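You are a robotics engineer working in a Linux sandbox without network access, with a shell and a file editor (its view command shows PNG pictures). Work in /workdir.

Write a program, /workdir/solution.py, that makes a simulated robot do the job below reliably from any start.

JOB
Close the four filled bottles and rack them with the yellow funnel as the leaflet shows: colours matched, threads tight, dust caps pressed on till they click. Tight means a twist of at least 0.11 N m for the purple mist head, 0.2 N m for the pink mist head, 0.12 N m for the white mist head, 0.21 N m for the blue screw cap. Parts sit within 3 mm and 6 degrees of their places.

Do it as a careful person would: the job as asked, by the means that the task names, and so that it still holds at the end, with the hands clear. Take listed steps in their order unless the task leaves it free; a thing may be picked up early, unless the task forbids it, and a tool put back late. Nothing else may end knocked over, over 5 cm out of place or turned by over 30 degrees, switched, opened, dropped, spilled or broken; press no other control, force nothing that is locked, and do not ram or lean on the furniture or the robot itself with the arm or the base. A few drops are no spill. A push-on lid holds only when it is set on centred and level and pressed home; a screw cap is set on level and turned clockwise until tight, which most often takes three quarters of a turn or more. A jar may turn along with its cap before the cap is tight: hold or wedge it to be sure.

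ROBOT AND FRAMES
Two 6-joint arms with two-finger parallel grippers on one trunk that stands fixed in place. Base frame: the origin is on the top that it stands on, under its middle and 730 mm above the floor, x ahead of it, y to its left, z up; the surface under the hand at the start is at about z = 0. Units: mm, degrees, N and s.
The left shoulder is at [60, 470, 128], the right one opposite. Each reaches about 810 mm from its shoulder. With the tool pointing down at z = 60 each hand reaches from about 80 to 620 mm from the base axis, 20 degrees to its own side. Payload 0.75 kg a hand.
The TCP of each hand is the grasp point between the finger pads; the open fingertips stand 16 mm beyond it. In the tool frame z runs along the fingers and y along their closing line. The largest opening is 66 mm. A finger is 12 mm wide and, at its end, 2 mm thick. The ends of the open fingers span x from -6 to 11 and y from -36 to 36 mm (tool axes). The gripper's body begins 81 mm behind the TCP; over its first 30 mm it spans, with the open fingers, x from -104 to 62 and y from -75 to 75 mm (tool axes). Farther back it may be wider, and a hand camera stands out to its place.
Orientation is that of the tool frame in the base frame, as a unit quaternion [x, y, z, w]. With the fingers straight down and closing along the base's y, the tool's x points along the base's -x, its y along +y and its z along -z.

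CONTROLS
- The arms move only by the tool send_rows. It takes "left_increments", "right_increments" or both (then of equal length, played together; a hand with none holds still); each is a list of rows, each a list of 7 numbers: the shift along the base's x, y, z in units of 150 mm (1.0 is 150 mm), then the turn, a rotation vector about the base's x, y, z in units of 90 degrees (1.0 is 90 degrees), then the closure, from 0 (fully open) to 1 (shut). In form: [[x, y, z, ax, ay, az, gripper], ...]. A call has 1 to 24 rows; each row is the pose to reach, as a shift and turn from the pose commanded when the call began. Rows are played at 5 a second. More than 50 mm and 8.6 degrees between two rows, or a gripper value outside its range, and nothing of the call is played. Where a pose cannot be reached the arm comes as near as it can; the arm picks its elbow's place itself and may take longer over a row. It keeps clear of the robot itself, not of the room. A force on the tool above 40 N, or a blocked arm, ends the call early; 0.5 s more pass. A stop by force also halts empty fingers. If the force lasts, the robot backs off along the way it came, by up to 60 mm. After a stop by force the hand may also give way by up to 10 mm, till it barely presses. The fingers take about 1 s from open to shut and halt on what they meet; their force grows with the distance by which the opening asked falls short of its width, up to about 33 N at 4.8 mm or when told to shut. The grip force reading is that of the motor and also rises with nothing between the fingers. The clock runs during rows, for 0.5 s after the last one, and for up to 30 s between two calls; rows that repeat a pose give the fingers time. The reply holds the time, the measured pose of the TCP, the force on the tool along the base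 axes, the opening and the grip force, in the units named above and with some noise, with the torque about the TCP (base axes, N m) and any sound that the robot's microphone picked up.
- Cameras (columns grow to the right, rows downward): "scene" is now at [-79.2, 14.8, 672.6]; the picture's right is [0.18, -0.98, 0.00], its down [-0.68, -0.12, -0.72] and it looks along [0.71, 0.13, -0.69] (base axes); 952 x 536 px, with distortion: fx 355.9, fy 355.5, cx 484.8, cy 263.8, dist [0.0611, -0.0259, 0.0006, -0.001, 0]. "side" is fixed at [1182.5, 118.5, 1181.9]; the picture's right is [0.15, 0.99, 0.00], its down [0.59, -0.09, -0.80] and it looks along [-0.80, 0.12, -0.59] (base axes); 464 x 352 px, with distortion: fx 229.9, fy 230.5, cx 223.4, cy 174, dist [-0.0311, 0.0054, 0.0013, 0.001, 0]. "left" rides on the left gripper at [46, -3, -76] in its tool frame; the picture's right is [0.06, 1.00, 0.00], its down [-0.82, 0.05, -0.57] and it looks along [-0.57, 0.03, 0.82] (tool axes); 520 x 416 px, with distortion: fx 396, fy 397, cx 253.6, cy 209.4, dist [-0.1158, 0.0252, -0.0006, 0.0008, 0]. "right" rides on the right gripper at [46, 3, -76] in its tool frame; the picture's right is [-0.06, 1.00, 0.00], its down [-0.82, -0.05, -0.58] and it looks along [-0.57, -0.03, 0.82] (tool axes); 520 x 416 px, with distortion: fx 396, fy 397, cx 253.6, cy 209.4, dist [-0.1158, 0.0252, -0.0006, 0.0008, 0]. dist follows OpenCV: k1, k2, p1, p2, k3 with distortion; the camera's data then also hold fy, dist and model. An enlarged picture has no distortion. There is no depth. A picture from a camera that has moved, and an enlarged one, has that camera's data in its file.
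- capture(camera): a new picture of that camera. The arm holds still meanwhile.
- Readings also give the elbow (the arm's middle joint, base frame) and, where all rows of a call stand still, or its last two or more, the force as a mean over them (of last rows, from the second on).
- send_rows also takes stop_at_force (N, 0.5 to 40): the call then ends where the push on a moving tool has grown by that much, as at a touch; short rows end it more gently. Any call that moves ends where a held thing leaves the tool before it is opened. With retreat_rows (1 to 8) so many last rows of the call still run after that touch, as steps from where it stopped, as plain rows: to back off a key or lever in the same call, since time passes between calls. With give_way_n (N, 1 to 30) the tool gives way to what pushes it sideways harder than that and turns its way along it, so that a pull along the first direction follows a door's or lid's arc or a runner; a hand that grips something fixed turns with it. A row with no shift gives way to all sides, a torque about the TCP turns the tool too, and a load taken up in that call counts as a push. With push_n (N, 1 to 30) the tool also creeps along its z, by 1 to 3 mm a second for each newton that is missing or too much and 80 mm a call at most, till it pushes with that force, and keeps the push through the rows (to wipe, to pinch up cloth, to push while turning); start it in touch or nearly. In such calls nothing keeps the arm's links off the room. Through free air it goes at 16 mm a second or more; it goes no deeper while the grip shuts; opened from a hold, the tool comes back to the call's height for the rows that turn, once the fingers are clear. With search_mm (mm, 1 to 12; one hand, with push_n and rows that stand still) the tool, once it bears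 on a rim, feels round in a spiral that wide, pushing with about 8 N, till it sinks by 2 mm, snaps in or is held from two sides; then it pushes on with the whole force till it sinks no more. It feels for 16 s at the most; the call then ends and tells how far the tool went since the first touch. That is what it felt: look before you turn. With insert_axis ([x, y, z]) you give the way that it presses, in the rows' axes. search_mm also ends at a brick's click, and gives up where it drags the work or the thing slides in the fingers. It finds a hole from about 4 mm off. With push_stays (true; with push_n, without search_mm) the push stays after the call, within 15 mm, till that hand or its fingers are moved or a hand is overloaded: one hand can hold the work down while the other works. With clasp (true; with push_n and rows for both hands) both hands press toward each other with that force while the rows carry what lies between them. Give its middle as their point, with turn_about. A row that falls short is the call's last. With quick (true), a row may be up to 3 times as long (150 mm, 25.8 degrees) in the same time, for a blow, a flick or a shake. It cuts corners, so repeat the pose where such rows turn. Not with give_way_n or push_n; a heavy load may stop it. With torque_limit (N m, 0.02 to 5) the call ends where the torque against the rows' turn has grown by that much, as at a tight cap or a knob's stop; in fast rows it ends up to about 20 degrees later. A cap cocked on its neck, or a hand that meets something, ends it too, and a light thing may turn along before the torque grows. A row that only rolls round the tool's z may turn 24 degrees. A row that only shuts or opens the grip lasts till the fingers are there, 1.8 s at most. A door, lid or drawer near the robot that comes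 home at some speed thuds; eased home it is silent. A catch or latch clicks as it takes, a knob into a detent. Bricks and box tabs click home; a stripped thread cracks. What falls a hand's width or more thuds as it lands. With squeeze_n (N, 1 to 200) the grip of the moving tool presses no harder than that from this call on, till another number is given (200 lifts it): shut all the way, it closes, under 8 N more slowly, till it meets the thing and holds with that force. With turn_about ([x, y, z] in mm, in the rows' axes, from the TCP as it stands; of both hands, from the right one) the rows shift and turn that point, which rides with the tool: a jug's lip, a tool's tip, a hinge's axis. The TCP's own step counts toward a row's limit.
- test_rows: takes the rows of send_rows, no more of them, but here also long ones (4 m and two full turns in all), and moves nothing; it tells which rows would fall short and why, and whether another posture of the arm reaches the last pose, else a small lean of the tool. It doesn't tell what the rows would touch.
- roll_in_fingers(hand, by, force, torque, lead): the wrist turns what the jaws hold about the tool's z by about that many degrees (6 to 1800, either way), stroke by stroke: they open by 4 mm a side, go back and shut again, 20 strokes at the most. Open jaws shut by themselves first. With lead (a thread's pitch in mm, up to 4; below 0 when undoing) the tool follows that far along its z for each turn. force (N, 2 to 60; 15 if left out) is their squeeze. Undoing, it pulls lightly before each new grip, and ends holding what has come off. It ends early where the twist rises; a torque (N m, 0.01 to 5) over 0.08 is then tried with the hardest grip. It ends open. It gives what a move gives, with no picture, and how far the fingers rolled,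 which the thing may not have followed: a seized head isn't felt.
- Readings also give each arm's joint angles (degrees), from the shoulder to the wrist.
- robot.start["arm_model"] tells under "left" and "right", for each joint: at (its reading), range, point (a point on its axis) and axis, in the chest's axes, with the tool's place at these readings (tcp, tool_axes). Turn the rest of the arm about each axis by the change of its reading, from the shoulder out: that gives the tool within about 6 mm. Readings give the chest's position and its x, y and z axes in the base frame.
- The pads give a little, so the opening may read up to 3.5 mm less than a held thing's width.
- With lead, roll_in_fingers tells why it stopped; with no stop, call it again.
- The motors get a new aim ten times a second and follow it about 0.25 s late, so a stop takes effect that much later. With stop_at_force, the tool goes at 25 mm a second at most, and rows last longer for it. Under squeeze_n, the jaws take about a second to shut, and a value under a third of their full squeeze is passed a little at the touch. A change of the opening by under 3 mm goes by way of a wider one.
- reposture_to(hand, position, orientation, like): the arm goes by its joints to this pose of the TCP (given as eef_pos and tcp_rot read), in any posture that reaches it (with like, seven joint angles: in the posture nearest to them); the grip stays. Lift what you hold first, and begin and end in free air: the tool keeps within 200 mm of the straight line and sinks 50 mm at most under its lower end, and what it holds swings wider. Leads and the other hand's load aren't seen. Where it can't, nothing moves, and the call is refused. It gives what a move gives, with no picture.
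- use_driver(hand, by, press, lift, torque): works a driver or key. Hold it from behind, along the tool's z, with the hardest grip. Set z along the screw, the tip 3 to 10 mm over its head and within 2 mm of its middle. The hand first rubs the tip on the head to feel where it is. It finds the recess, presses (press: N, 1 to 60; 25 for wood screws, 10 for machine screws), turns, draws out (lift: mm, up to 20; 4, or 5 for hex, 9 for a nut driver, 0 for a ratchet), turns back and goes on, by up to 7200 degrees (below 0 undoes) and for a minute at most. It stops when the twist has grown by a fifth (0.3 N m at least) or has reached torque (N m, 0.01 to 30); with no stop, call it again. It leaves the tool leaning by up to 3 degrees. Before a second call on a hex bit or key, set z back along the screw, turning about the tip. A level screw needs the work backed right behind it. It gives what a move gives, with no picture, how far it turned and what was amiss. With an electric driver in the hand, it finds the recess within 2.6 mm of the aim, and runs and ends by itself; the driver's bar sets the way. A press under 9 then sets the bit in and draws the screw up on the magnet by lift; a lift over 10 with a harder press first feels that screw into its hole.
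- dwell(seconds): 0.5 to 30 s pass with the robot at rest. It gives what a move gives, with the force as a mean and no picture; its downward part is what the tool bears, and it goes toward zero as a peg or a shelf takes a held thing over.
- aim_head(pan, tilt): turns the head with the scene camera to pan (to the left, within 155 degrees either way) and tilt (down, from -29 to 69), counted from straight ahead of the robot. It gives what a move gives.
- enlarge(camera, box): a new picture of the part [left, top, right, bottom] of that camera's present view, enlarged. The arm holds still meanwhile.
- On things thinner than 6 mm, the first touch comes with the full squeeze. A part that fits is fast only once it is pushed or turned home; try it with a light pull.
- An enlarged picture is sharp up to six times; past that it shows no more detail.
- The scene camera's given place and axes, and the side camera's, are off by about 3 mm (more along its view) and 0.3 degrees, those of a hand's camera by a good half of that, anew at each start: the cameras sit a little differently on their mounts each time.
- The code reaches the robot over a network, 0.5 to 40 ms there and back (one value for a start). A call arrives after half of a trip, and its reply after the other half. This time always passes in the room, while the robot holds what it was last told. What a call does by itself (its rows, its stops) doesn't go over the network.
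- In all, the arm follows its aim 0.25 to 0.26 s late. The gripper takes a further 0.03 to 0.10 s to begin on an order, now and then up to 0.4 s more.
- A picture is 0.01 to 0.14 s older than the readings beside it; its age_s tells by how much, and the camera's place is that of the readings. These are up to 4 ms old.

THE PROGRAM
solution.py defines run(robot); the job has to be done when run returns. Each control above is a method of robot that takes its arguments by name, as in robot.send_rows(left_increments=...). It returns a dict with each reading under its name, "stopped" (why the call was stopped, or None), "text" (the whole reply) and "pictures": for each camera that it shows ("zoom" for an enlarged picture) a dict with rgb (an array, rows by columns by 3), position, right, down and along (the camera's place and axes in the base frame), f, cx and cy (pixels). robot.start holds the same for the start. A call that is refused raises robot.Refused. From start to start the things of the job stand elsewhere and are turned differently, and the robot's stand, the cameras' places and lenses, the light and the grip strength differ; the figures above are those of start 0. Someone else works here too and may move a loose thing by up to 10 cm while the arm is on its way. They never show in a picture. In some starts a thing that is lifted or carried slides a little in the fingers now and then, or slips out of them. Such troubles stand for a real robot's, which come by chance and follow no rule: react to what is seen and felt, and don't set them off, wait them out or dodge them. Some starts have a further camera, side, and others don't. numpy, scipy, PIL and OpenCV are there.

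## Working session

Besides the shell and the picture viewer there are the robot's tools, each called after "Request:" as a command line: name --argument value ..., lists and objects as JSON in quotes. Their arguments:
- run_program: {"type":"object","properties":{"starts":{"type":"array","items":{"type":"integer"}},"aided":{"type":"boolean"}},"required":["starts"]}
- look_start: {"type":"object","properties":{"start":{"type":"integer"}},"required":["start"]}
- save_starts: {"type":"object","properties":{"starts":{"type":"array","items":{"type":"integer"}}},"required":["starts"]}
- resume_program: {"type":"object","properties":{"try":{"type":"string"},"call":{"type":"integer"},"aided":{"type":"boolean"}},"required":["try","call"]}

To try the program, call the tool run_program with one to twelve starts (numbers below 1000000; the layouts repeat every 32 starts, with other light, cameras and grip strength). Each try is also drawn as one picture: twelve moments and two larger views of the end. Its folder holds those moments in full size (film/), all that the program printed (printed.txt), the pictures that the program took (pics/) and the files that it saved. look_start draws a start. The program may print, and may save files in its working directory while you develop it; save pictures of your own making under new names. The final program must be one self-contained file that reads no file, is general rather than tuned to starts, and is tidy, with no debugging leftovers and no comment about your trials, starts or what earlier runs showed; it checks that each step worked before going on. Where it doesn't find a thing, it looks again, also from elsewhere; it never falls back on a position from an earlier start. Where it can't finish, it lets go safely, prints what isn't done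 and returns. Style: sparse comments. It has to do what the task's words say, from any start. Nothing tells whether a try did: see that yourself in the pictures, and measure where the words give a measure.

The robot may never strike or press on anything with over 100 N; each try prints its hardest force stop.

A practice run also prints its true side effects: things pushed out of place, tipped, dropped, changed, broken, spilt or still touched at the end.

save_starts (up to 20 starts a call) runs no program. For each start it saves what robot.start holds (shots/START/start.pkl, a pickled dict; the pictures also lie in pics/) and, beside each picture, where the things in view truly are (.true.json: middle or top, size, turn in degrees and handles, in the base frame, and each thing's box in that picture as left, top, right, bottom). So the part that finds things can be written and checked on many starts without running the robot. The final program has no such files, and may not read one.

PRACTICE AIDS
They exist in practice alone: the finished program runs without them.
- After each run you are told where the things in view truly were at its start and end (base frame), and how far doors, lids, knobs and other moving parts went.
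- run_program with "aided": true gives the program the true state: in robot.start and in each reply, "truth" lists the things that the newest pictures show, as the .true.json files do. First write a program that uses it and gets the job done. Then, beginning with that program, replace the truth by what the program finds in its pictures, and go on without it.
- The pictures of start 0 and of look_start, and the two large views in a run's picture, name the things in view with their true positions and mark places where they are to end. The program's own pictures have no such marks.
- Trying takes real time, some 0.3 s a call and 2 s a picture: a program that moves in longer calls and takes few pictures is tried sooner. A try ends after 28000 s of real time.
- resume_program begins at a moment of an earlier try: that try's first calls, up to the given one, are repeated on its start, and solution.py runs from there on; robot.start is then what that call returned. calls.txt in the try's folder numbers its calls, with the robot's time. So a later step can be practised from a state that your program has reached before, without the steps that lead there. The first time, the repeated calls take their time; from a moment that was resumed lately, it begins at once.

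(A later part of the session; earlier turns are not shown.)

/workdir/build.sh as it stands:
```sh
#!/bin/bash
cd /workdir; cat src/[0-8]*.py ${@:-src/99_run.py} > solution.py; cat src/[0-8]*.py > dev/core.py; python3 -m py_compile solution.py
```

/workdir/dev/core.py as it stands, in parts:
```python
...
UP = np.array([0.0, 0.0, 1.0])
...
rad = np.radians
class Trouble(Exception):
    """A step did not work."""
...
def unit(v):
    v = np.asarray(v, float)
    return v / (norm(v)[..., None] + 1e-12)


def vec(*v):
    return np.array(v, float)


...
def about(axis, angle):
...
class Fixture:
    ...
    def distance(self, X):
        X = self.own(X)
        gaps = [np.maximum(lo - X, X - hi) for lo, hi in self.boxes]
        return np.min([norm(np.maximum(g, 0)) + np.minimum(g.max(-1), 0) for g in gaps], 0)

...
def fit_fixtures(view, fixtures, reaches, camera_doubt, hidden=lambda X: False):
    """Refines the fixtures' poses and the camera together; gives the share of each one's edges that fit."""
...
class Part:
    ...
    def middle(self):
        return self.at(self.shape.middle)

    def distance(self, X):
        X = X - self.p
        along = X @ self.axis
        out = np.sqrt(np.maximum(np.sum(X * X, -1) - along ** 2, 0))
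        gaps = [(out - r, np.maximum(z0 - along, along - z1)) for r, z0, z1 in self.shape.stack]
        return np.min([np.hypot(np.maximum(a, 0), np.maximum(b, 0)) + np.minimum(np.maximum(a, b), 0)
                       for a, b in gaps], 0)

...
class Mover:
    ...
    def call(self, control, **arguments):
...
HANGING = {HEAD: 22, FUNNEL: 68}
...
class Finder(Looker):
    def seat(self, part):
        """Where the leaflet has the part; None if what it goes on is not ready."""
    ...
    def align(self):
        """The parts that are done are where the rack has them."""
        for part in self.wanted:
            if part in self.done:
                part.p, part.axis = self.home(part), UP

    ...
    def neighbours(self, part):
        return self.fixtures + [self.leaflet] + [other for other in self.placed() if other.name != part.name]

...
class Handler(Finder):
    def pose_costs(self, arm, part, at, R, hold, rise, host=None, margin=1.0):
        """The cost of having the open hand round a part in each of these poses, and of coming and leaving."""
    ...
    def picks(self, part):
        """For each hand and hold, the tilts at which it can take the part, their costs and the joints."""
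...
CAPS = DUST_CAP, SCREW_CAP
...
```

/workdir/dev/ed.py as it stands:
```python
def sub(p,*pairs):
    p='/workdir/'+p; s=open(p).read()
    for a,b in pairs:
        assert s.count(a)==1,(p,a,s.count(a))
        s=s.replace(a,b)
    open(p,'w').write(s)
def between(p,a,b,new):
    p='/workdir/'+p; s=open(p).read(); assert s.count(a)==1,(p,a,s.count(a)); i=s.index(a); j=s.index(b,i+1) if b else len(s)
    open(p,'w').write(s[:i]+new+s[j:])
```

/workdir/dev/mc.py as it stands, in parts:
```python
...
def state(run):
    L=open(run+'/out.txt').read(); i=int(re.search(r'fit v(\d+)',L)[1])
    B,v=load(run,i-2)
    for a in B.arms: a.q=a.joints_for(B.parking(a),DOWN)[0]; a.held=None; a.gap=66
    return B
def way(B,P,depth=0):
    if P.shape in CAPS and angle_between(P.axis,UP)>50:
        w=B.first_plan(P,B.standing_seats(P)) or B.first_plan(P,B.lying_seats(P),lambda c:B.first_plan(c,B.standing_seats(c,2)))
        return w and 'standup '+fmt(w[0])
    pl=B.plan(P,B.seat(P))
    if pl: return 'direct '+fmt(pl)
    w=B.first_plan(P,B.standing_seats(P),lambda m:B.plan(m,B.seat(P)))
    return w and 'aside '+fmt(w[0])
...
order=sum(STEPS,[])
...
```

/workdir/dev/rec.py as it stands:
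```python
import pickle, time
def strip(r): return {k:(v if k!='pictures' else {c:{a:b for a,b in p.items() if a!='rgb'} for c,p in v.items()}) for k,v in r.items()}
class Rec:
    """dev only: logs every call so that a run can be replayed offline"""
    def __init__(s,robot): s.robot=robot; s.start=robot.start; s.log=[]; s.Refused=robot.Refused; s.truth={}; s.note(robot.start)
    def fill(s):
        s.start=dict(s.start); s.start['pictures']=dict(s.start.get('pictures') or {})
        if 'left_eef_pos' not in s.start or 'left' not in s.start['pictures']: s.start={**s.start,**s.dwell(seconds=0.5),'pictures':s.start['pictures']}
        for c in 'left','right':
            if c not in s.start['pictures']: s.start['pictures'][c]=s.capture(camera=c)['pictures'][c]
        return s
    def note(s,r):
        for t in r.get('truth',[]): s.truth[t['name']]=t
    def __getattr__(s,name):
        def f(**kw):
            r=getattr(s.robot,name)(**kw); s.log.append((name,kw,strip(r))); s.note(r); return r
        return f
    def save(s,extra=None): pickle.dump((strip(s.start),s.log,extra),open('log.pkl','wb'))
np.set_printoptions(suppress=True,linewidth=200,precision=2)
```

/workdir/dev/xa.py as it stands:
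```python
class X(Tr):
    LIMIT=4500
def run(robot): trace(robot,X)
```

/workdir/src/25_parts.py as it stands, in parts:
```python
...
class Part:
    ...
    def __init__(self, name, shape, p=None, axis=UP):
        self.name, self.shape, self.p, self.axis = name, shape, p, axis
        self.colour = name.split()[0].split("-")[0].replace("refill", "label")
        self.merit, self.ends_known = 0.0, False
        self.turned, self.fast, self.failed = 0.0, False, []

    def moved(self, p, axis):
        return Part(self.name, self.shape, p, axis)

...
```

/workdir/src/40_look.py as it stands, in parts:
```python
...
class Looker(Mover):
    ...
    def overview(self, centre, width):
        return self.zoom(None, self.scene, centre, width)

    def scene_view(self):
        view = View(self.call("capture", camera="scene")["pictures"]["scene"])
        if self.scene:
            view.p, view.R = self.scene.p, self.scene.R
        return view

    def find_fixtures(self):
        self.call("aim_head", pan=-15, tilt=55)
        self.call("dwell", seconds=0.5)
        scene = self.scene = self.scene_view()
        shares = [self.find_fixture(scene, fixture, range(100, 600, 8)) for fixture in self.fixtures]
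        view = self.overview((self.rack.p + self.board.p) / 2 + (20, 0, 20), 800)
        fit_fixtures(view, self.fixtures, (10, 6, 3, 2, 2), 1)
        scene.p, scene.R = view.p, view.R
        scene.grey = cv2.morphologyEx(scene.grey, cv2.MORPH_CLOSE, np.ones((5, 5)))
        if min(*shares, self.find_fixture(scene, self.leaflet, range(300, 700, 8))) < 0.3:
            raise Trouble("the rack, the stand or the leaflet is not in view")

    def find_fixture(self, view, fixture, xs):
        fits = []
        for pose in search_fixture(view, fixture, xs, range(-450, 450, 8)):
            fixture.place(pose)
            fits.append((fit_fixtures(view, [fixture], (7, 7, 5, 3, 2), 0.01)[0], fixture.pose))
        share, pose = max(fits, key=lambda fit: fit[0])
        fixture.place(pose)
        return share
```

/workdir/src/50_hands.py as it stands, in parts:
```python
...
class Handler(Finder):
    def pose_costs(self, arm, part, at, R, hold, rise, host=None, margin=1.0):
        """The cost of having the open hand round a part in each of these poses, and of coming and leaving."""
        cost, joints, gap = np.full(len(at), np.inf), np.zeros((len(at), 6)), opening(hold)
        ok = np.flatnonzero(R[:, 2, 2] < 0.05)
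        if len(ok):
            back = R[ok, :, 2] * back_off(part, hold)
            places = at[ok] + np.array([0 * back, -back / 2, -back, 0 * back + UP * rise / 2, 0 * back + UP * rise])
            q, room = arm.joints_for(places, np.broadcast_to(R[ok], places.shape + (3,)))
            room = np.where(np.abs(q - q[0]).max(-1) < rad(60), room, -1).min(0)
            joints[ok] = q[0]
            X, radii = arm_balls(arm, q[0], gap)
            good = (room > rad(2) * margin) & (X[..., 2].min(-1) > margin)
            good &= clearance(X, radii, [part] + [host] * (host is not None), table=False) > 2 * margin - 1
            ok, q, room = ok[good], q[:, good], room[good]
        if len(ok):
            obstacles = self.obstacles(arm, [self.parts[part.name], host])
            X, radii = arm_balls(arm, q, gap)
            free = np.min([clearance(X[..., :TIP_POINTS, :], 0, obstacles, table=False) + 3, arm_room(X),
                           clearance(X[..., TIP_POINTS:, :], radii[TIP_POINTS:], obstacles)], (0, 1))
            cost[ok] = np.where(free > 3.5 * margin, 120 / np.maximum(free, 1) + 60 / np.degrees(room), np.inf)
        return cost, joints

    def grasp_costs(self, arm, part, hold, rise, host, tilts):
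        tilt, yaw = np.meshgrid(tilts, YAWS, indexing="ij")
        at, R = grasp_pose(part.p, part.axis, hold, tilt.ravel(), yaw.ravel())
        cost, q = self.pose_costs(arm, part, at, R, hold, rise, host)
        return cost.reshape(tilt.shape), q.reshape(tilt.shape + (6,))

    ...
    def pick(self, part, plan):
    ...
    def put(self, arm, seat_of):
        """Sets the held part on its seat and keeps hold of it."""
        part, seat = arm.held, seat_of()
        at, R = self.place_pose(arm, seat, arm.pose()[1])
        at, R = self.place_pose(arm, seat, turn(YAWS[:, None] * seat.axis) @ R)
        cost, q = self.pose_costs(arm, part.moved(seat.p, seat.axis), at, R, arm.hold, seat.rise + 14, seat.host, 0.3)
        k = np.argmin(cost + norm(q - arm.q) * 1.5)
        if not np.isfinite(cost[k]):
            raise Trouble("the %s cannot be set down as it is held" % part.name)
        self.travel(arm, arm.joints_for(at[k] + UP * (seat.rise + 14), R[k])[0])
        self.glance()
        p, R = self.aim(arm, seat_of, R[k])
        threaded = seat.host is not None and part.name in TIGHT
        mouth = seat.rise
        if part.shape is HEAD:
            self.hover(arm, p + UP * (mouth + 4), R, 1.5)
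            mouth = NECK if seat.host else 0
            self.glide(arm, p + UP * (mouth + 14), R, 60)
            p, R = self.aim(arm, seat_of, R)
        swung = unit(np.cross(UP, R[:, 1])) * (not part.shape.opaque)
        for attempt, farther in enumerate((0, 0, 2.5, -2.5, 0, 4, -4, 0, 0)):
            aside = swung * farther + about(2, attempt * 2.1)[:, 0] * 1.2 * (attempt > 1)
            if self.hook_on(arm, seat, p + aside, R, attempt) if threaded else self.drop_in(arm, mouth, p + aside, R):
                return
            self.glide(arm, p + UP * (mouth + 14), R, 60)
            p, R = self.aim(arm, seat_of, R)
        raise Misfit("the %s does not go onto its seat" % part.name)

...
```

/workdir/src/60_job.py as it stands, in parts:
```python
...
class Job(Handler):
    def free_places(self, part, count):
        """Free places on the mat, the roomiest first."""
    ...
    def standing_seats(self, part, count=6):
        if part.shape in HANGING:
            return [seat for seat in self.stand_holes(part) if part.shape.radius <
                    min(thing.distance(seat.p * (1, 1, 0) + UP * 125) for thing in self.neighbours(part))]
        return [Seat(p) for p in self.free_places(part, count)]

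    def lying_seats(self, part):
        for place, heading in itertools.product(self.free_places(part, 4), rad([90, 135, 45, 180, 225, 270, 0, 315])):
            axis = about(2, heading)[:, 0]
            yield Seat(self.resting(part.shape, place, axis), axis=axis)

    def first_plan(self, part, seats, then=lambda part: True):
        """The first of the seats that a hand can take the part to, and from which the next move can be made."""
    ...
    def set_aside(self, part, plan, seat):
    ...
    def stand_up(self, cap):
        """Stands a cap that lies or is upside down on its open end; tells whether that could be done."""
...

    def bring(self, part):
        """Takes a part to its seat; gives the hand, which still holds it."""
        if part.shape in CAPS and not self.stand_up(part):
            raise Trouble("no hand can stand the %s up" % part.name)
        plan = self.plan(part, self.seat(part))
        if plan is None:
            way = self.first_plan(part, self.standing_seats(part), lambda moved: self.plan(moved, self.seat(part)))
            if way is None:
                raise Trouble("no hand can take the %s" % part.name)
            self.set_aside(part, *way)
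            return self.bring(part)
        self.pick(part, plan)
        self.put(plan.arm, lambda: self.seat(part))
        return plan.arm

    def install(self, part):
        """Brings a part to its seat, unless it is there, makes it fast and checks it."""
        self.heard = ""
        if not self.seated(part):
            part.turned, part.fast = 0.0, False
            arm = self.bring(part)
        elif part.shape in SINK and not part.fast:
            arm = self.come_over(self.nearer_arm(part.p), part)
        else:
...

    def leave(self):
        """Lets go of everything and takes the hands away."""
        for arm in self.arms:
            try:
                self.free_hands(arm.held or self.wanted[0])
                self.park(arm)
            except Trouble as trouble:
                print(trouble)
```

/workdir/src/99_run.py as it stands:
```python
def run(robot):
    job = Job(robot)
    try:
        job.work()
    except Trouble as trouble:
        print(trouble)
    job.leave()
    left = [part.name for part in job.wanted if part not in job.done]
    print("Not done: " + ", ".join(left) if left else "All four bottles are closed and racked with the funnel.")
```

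```bash
cd /workdir; (T=550 ./py dev/mc.py 1 300 > /tmp/mc1.txt 2>&1 &  T=550 ./py dev/mc.py 2 300 > /tmp/mc2.txt 2>&1; wait); cat /tmp/mc[12].txt | grep -c OK; cat /tmp/mc[12].txt | grep -v "^OK" | cut -c1-160
```

```text
0
Traceback (most recent call last):
  File "/workdir/dev/mc.py", line 23, in <module>
    name=names[g.integers(len(names))]; P=B.parts[name]
               ~~~~~~~~~~^^^^^^^^^^^^
  File "numpy/random/_generator.pyx", line 677, in numpy.random._generator.Generator.integers
  File "numpy/random/_bounded_integers.pyx", line 1334, in numpy.random._bounded_integers._rand_int64
ValueError: high <= 0
Traceback (most recent call last):
  File "/workdir/dev/mc.py", line 23, in <module>
    name=names[g.integers(len(names))]; P=B.parts[name]
               ~~~~~~~~~~^^^^^^^^^^^^
  File "numpy/random/_generator.pyx", line 677, in numpy.random._generator.Generator.integers
  File "numpy/random/_bounded_integers.pyx", line 1334, in numpy.random._bounded_integers._rand_int64
ValueError: high <= 0
```

```bash
cd /workdir; sed -i 's/load(run,i-2)/load(run,i)/' dev/mc.py; (T=550 ./py dev/mc.py 1 300 > /tmp/mc1.txt 2>&1 &  T=550 ./py dev/mc.py 2 300 > /tmp/mc2.txt 2>&1; wait); cat /tmp/mc[12].txt | grep -c OK; cat /tmp/mc[12].txt | grep -v "^OK" | cut -c1-160
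```

```text
429
FAIL 028_start179 pink dust cap [ 499. -222.    9.] [ 1.    0.02 -0.03] board [137. -78.] None 2s
FAIL 027_start135 yellow funnel [ 489. -387.    8.] [-0.9  -0.23  0.37] board [ 126. -248.] None 1s
FAIL 028_start179 white dust cap [ 447. -427.   10.] [ 0.06 -1.   -0.  ] board [  85. -283.] None 2s
FAIL 028_start165 yellow funnel [ 500. -124.    9.] [-0.75  0.55  0.37] board [134.  15.] None 1s
FAIL 029_start205 purple dust cap [ 405. -143.    8.] [0. 0. 1.] board [42. -3.] None 4s
FAIL 027_start155 pink dust cap [ 384. -448.    0.] [-0. -0.  1.] board [  18. -311.] None 3s
```

```bash
cd /workdir; cat > dev/mc2.py <<'EOF'
import sys; sys.argv=['',1,0]
from mc import *
import core
cases=[('028_start179','pink dust cap',(499,-222,9),(1,.02,-.03)),('027_start135','yellow funnel',(489,-387,8),(-.9,-.23,.37)),('028_start179','white dust cap',(447,-427,10),(.06,-1,0)),('028_start165','yellow funnel',(500,-124,9),(-.75,.55,.37)),('029_start205','purple dust cap',(405,-143,8),(0,0,1)),('027_start155','pink dust cap',(384,-448,0),(0,0,1))]
for run,name,p,ax in cases:
    B=state('runs/'+run); P=B.parts[name]; P.p,P.axis=vec(*p),unit(ax)
    if not(P.shape in CAPS and abs(ax[2])<.5):
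        for x in order[:order.index(name)]: B.done.add(B.parts[x]); B.align()
    print(run,name,[(getattr(t,'name',type(t).__name__),round(float(t.distance(P.middle())))) for t in B.neighbours(P) if t.distance(P.middle())<60])
    for m in 1,.5,.1:
        Handler.pose_costs.__defaults__=(None,m)
        print('  ',m,[(a.name[0],h.low,h.lift,h.skew,np.degrees(t).round().tolist()) for a,h,t,c,q in B.picks(P)],way(B,P))
EOF
./py dev/mc2.py
```

```text
028_start179 pink dust cap [('Fixture', 52), ('refill bottle', 18), ('pink-banded bottle', 28)]
   1 [] None
   0.5 [] None
   0.1 [] None
027_start135 yellow funnel [('Fixture', 44), ('green-capped supply', 57)]
   1 [('r', 48, 32, 0, [100.0]), ('r', 48, 5, 0, [90.0, 100.0])] None
   0.5 [('r', 48, 32, 0, [90.0, 100.0]), ('r', 48, 5, 0, [90.0, 100.0])] None
   0.1 [('r', 48, 32, 0, [-100.0, 90.0, 100.0]), ('r', 48, 5, 0, [-100.0, 90.0, 100.0])] aside right t90 low48 lift32 sk0 c237
028_start179 white dust cap [('green-capped supply', 23)]
   1 [] None
   0.5 [('r', 3, 32, 0, [110.0])] standup right t110 low3 lift32 sk0 c88
   0.1 [('r', 3, 32, 0, [110.0]), ('r', 6, 5, 0, [110.0])] standup right t110 low6 lift5 sk0 c150
028_start165 yellow funnel [('Fixture', 29)]
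   1 [('l', 48, 32, 0, [50.0]), ('l', 48, 5, 0, [-50.0, -40.0, 40.0, 50.0]), ('r', 48, 32, 0, [-120.0, -110.0]), ('r', 48, 5, 0, [-120.0, -110.0, -100.0, 100.0])] None
   0.5 [('l', 48, 32, 0, [50.0]), ('l', 48, 5, 0, [-50.0, -40.0, -30.0, 30.0, 40.0, 50.0]), ('r', 48, 32, 0, [-120.0, -110.0, -100.0, 100.0]), ('r', 48, 5, 0, [-130.0, -120.0, -110.0, -100.0, 100.0])] None
   0.1 [('l', 48, 32, 0, [-50.0, 50.0]), ('l', 48, 5, 0, [-50.0, -40.0, -30.0, 30.0, 40.0, 50.0]), ('r', 48, 32, 0, [-120.0, -110.0, -100.0, 100.0]), ('r', 48, 5, 0, [-130.0, -120.0, -110.0, -100.0, 90.0, 100.0])] aside right t90 low48 lift5 sk0 c209
029_start205 purple dust cap [('Fixture', 11)]
   1 [] None
   0.5 [] None
   0.1 [] None
027_start155 pink dust cap [('green-capped supply', 40), ('purple spare sprayer', 30)]
   1 [] None
   0.5 [('r', 3, 32, 0, [-20.0]), ('r', 6, 5, 0, [-20.0])] direct right t-20 low3 lift32 sk0 c75
   0.1 [('r', 6, 32, 0, [-20.0]), ('r', 3, 32, 0, [-30.0, -20.0]), ('r', 6, 5, 0, [-30.0, -20.0])] direct right t-20 low3 lift32 sk0 c75
```

```bash
cd /workdir; cat > /tmp/ed1.py <<'EOF'
from ed import *
sub('src/25_parts.py',('''        self.turned, self.fast, self.failed = 0.0, False, []
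''','''        self.turned, self.fast = 0.0, False
        self.failed, self.margin = [], 1.0
'''))
sub('src/50_hands.py',('''    def pose_costs(self, arm, part, at, R, hold, rise, host=None, margin=1.0):''','''    def pose_costs(self, arm, part, at, R, hold, rise, host, margin):'''),
('''        cost, q = self.pose_costs(arm, part, at, R, hold, rise, host)
''','''        cost, q = self.pose_costs(arm, part, at, R, hold, rise, host, self.parts[part.name].margin)
'''),
('''        cost, q = self.pose_costs(arm, part.moved(seat.p, seat.axis), at, R, arm.hold, seat.rise + 14, seat.host, 0.3)
''','''        cost, q = self.pose_costs(arm, part.moved(seat.p, seat.axis), at, R, arm.hold, seat.rise + 14, seat.host,
                                  0.3 * part.margin)
'''))
sub('src/60_job.py',('''        for place, heading in itertools.product(self.free_places(part, 4), rad([90, 135, 45, 180, 225, 270, 0, 315])):
            axis = about(2, heading)[:, 0]
''','''        tilt = min(part.shape.tilts, key=lambda tilt: abs(tilt - 90))
        for place, heading in itertools.product(self.free_places(part, 4), rad([90, 135, 45, 180, 225, 270, 0, 315])):
            axis = about(2, heading) @ about(1, rad(tilt)) @ UP
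'''))
between('src/60_job.py','    def bring(self, part):','    def install(self, part):','''    def bring(self, part):
        """Takes a part to its seat, if need be by way of another place; gives the hand, which still holds it."""
        def direct(part):
            return self.plan(part, self.seat(part))

        for _ in range(3):
            if part.shape in CAPS and not self.stand_up(part):
                break
            plan = direct(part)
            if plan:
                self.pick(part, plan)
                self.put(plan.arm, lambda: self.seat(part))
                return plan.arm
            way = self.first_plan(part, self.standing_seats(part), direct)
            if way is None and part.shape in HANGING:
                way = self.first_plan(part, self.lying_seats(part), direct)
            if way is None:
                break
            self.set_aside(part, *way)
        part.margin /= 2
        raise Trouble("no hand has room to take the %s" % part.name)

''')
between('src/60_job.py','    def leave(self):',None,'''    def leave(self):
        """Lets go of everything and takes the hands away."""
        for arm in self.arms:
            attempt(self.free_hands, arm.held or self.wanted[0])
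            attempt(self.park, arm)


def attempt(action, *arguments):
    try:
        action(*arguments)
    except Exception as error:
        print("Stopped: %s" % error)
''')
open('/workdir/src/99_run.py','w').write('''

def run(robot):
    job = Job(robot)
    attempt(job.work)
    job.leave()
    left = [part.name for part in job.wanted if part not in job.done]
    print("Not done: " + ", ".join(left) if left else "All four bottles are closed and racked with the funnel.")
''')
between('src/40_look.py','    def find_fixtures(self):','    def find_fixture(self','''    def find_fixtures(self):
        """Finds the rack, the stand and the leaflet from the head, which then stays as it is."""
        for pan, tilt in (-15, 55), (-28, 50), (0, 48):
            self.call("aim_head", pan=pan, tilt=tilt)
            self.call("dwell", seconds=0.5)
            self.scene = None
            scene = self.scene = self.scene_view()
            shares = [self.find_fixture(scene, fixture, range(100, 600, 8)) for fixture in self.fixtures]
            view = self.overview((self.rack.p + self.board.p) / 2 + (20, 0, 20), 800)
            fit_fixtures(view, self.fixtures, (10, 6, 3, 2, 2), 1)
            scene.p, scene.R = view.p, view.R
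            scene.grey = cv2.morphologyEx(scene.grey, cv2.MORPH_CLOSE, np.ones((5, 5)))
            if min(*shares, self.find_fixture(scene, self.leaflet, range(300, 700, 8))) > 0.3:
                return
            self.casts.clear()
        raise Trouble("the rack, the stand or the leaflet is not in view")

''')
EOF
./py /tmp/ed1.py; grep -n "attempt" src/*.py | head -20; ./build.sh; sed -i 's/Handler.pose_costs.__defaults__=(None,m)/P.margin=m/' dev/mc2.py; sed -i "s/    w=B.first_plan(P,B.standing_seats(P),lambda m:B.plan(m,B.seat(P)))/    w=B.first_plan(P,B.standing_seats(P),lambda m:B.plan(m,B.seat(P))) or P.shape in HANGING and B.first_plan(P,B.lying_seats(P),lambda m:B.plan(m,B.seat(P)))/" dev/mc.py; ./py dev/mc2.py | cut -c1-60,150-400
```

```text
src/50_hands.py:210:        for attempt, farther in enumerate((0, 0, 2.5, -2.5, 0, 4, -4, 0, 0)):
src/50_hands.py:211:            aside = swung * farther + about(2, attempt * 2.1)[:, 0] * 1.2 * (attempt > 1)
src/50_hands.py:212:            if self.hook_on(arm, seat, p + aside, R, attempt) if threaded else self.drop_in(arm, mouth, p + aside, R):
src/50_hands.py:228:    def hook_on(self, arm, seat, p, R, attempt):
src/50_hands.py:232:        part, stem, way = arm.held, seat.rise - NECK, (-1) ** attempt
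src/50_hands.py:247:        for up, within in (dip + 2.5, 1.2), (dip * (0.3, 0.6, 0.45, 0.1)[attempt % 4], (1.6, 1.6, dip / 4)):
src/60_job.py:296:            attempt(self.free_hands, arm.held or self.wanted[0])
src/60_job.py:297:            attempt(self.park, arm)
src/60_job.py:300:def attempt(action, *arguments):
src/99_run.py:5:    attempt(job.work)
028_start179 pink dust cap [('Fixture', 52), ('refill bottle
   1 [] None
   0.5 [] None
   0.1 [] None
027_start135 yellow funnel [('Fixture', 44), ('green-capped 
   1 [('r', 48, 32, 0, [100.0]), ('r', 48, 5, 0, [90.0, 100.
   0.5 [('r', 48, 32, 0, [90.0, 100.0]), ('r', 48, 5, 0, [90
   0.1 [('r', 48, 32, 0, [-100.0, 90.0, 100.0]), ('r', 48, 5
028_start179 white dust cap [('green-capped supply', 23)]
   1 [] None
   0.5 [('r', 3, 32, 0, [110.0])] standup right t110 low3 li
   0.1 [('r', 3, 32, 0, [110.0]), ('r', 6, 5, 0, [110.0])] s
028_start165 yellow funnel [('Fixture', 29)]
   1 [('l', 48, 32, 0, [50.0]), ('l', 48, 5, 0, [-50.0, -40.0.0, 100.0])] aside left t50 low48 lift32 sk0 c59
   0.5 [('l', 48, 32, 0, [50.0]), ('l', 48, 5, 0, [-50.0, -448, 5, 0, [-130.0, -120.0, -110.0, -100.0, 100.0])] aside left t50 low48 lift32 sk0 c59
   0.1 [('l', 48, 32, 0, [-50.0, 50.0]), ('l', 48, 5, 0, [-5 ('r', 48, 5, 0, [-130.0, -120.0, -110.0, -100.0, 90.0, 100.0])] aside right t90 low48 lift5 sk0 c209
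029_start205 purple dust cap [('Fixture', 11)]
   1 [] False
   0.5 [] False
   0.1 [] False
027_start155 pink dust cap [('green-capped supply', 40), ('p
   1 [] False
   0.5 [('r', 3, 32, 0, [-20.0]), ('r', 6, 5, 0, [-20.0])] d
   0.1 [('r', 6, 32, 0, [-20.0]), ('r', 3, 32, 0, [-30.0, -2
```

```bash
cd /workdir; sed -i 's/            attempt(self/            safely(self/; s/^def attempt(/def safely(/' src/60_job.py; sed -i 's/attempt(job.work)/safely(job.work)/' src/99_run.py; ./build.sh; grep -H "RECOVER\|EXC" runs/02[6789]_*/out.txt | sed 's/runs.//; s/.out.txt//' | cut -c1-130 | grep -v "wall limit"
```

```text
026_start134:245|621 RECOVER the refill bottle does not go onto its seat
026_start134:586|1427 RECOVER the blue screw cap does not go onto its seat
026_start150:398|991 RECOVER no hand can stand the purple dust cap up
026_start150:459|1138 RECOVER no hand can stand the purple dust cap up
026_start150:460|1145 RECOVER no hand can stand the purple dust cap up
026_start150:460|1145 RECOVER no hand can stand the purple dust cap up
026_start150:460|1145 RECOVER no hand can stand the purple dust cap up
026_start150:460|1145 RECOVER no hand can stand the purple dust cap up
026_start150:460|1145 RECOVER no hand can stand the purple dust cap up
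026_start150:460|1145 RECOVER no hand can stand the purple dust cap up
026_start150:460|1145 EXC Trouble('the purple dust cap could not be put in place') trace:2193 work:2052 persist:2033
027_start129:221|348 RECOVER the yellow funnel is not where it should be
027_start129:226|356 RECOVER no hand can take the yellow funnel
027_start129:226|356 RECOVER no hand can take the yellow funnel
027_start129:226|356 RECOVER no hand can take the yellow funnel
027_start129:226|356 RECOVER no hand can take the yellow funnel
027_start129:226|356 RECOVER no hand can take the yellow funnel
027_start129:226|356 EXC Trouble('the yellow funnel could not be put in place') trace:2214 work:2073 persist:2054
027_start136:373|583 RECOVER the blue screw cap is not where it should be
027_start151:390|604 RECOVER no clear way for the right hand
027_start76:57|128 RECOVER the purple dust cap is not where it should be
027_start76:188|344 RECOVER the white-banded bottle slid in the fingers
027_start76:283|485 RECOVER the yellow funnel is not where it should be
027_start76:292|501 RECOVER the yellow funnel is not where it should be
027_start76:295|506 RECOVER no hand can take the yellow funnel
027_start76:295|506 RECOVER no hand can take the yellow funnel
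027_start76:295|506 RECOVER no hand can take the yellow funnel
027_start76:295|506 RECOVER no hand can take the yellow funnel
027_start76:295|506 EXC Trouble('the yellow funnel could not be put in place') trace:2214 work:2073 persist:2054
028_start161:40|96 RECOVER the fingers did not close on the purple dust cap
028_start164:140|256 RECOVER the yellow funnel is not where it should be
028_start165:448|712 RECOVER the pink dust cap is not where it should be
028_start165:486|769 RECOVER no hand can take the pink dust cap
028_start165:487|775 RECOVER no hand can take the pink dust cap
028_start165:487|775 RECOVER no hand can take the pink dust cap
028_start165:487|775 RECOVER no hand can take the pink dust cap
028_start165:487|775 RECOVER no hand can take the pink dust cap
028_start165:487|775 RECOVER no hand can take the pink dust cap
028_start165:487|775 RECOVER no hand can take the pink dust cap
028_start165:487|775 EXC Trouble('the pink dust cap could not be put in place') trace:2211 work:2070 persist:2051
028_start171:147|258 RECOVER the refill bottle is not where it should be
028_start174:53|122 RECOVER the right hand cannot look there
028_start174:54|124 RECOVER the right hand cannot look there
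028_start178:76|158 RECOVER the pink-banded bottle slid in the fingers
028_start179:146|272 RECOVER the white-banded bottle slid in the fingers
028_start179:471|751 RECOVER the blue screw cap is not where it should be
028_start179:519|995 EXC Trouble('the blue screw cap was not found') trace:2211 work:2070 persist:2047 recover:2208 recover:2035 f
028_start182:50|99 RECOVER the purple-banded bottle slid in the fingers
028_start182:280|422 RECOVER the yellow funnel does not go onto its seat
028_start182:409|586 EXC IndexError('index 0 is out of bounds for axis 0 with size 0') trace:2211 work:2070 persist:2047 recover:2
029_start195:114|189 RECOVER the refill bottle does not go onto its seat
```

```bash
cd /workdir; ./build.sh dev/rec.py dev/tr.py dev/xa.py
```

```text
(no output)
```

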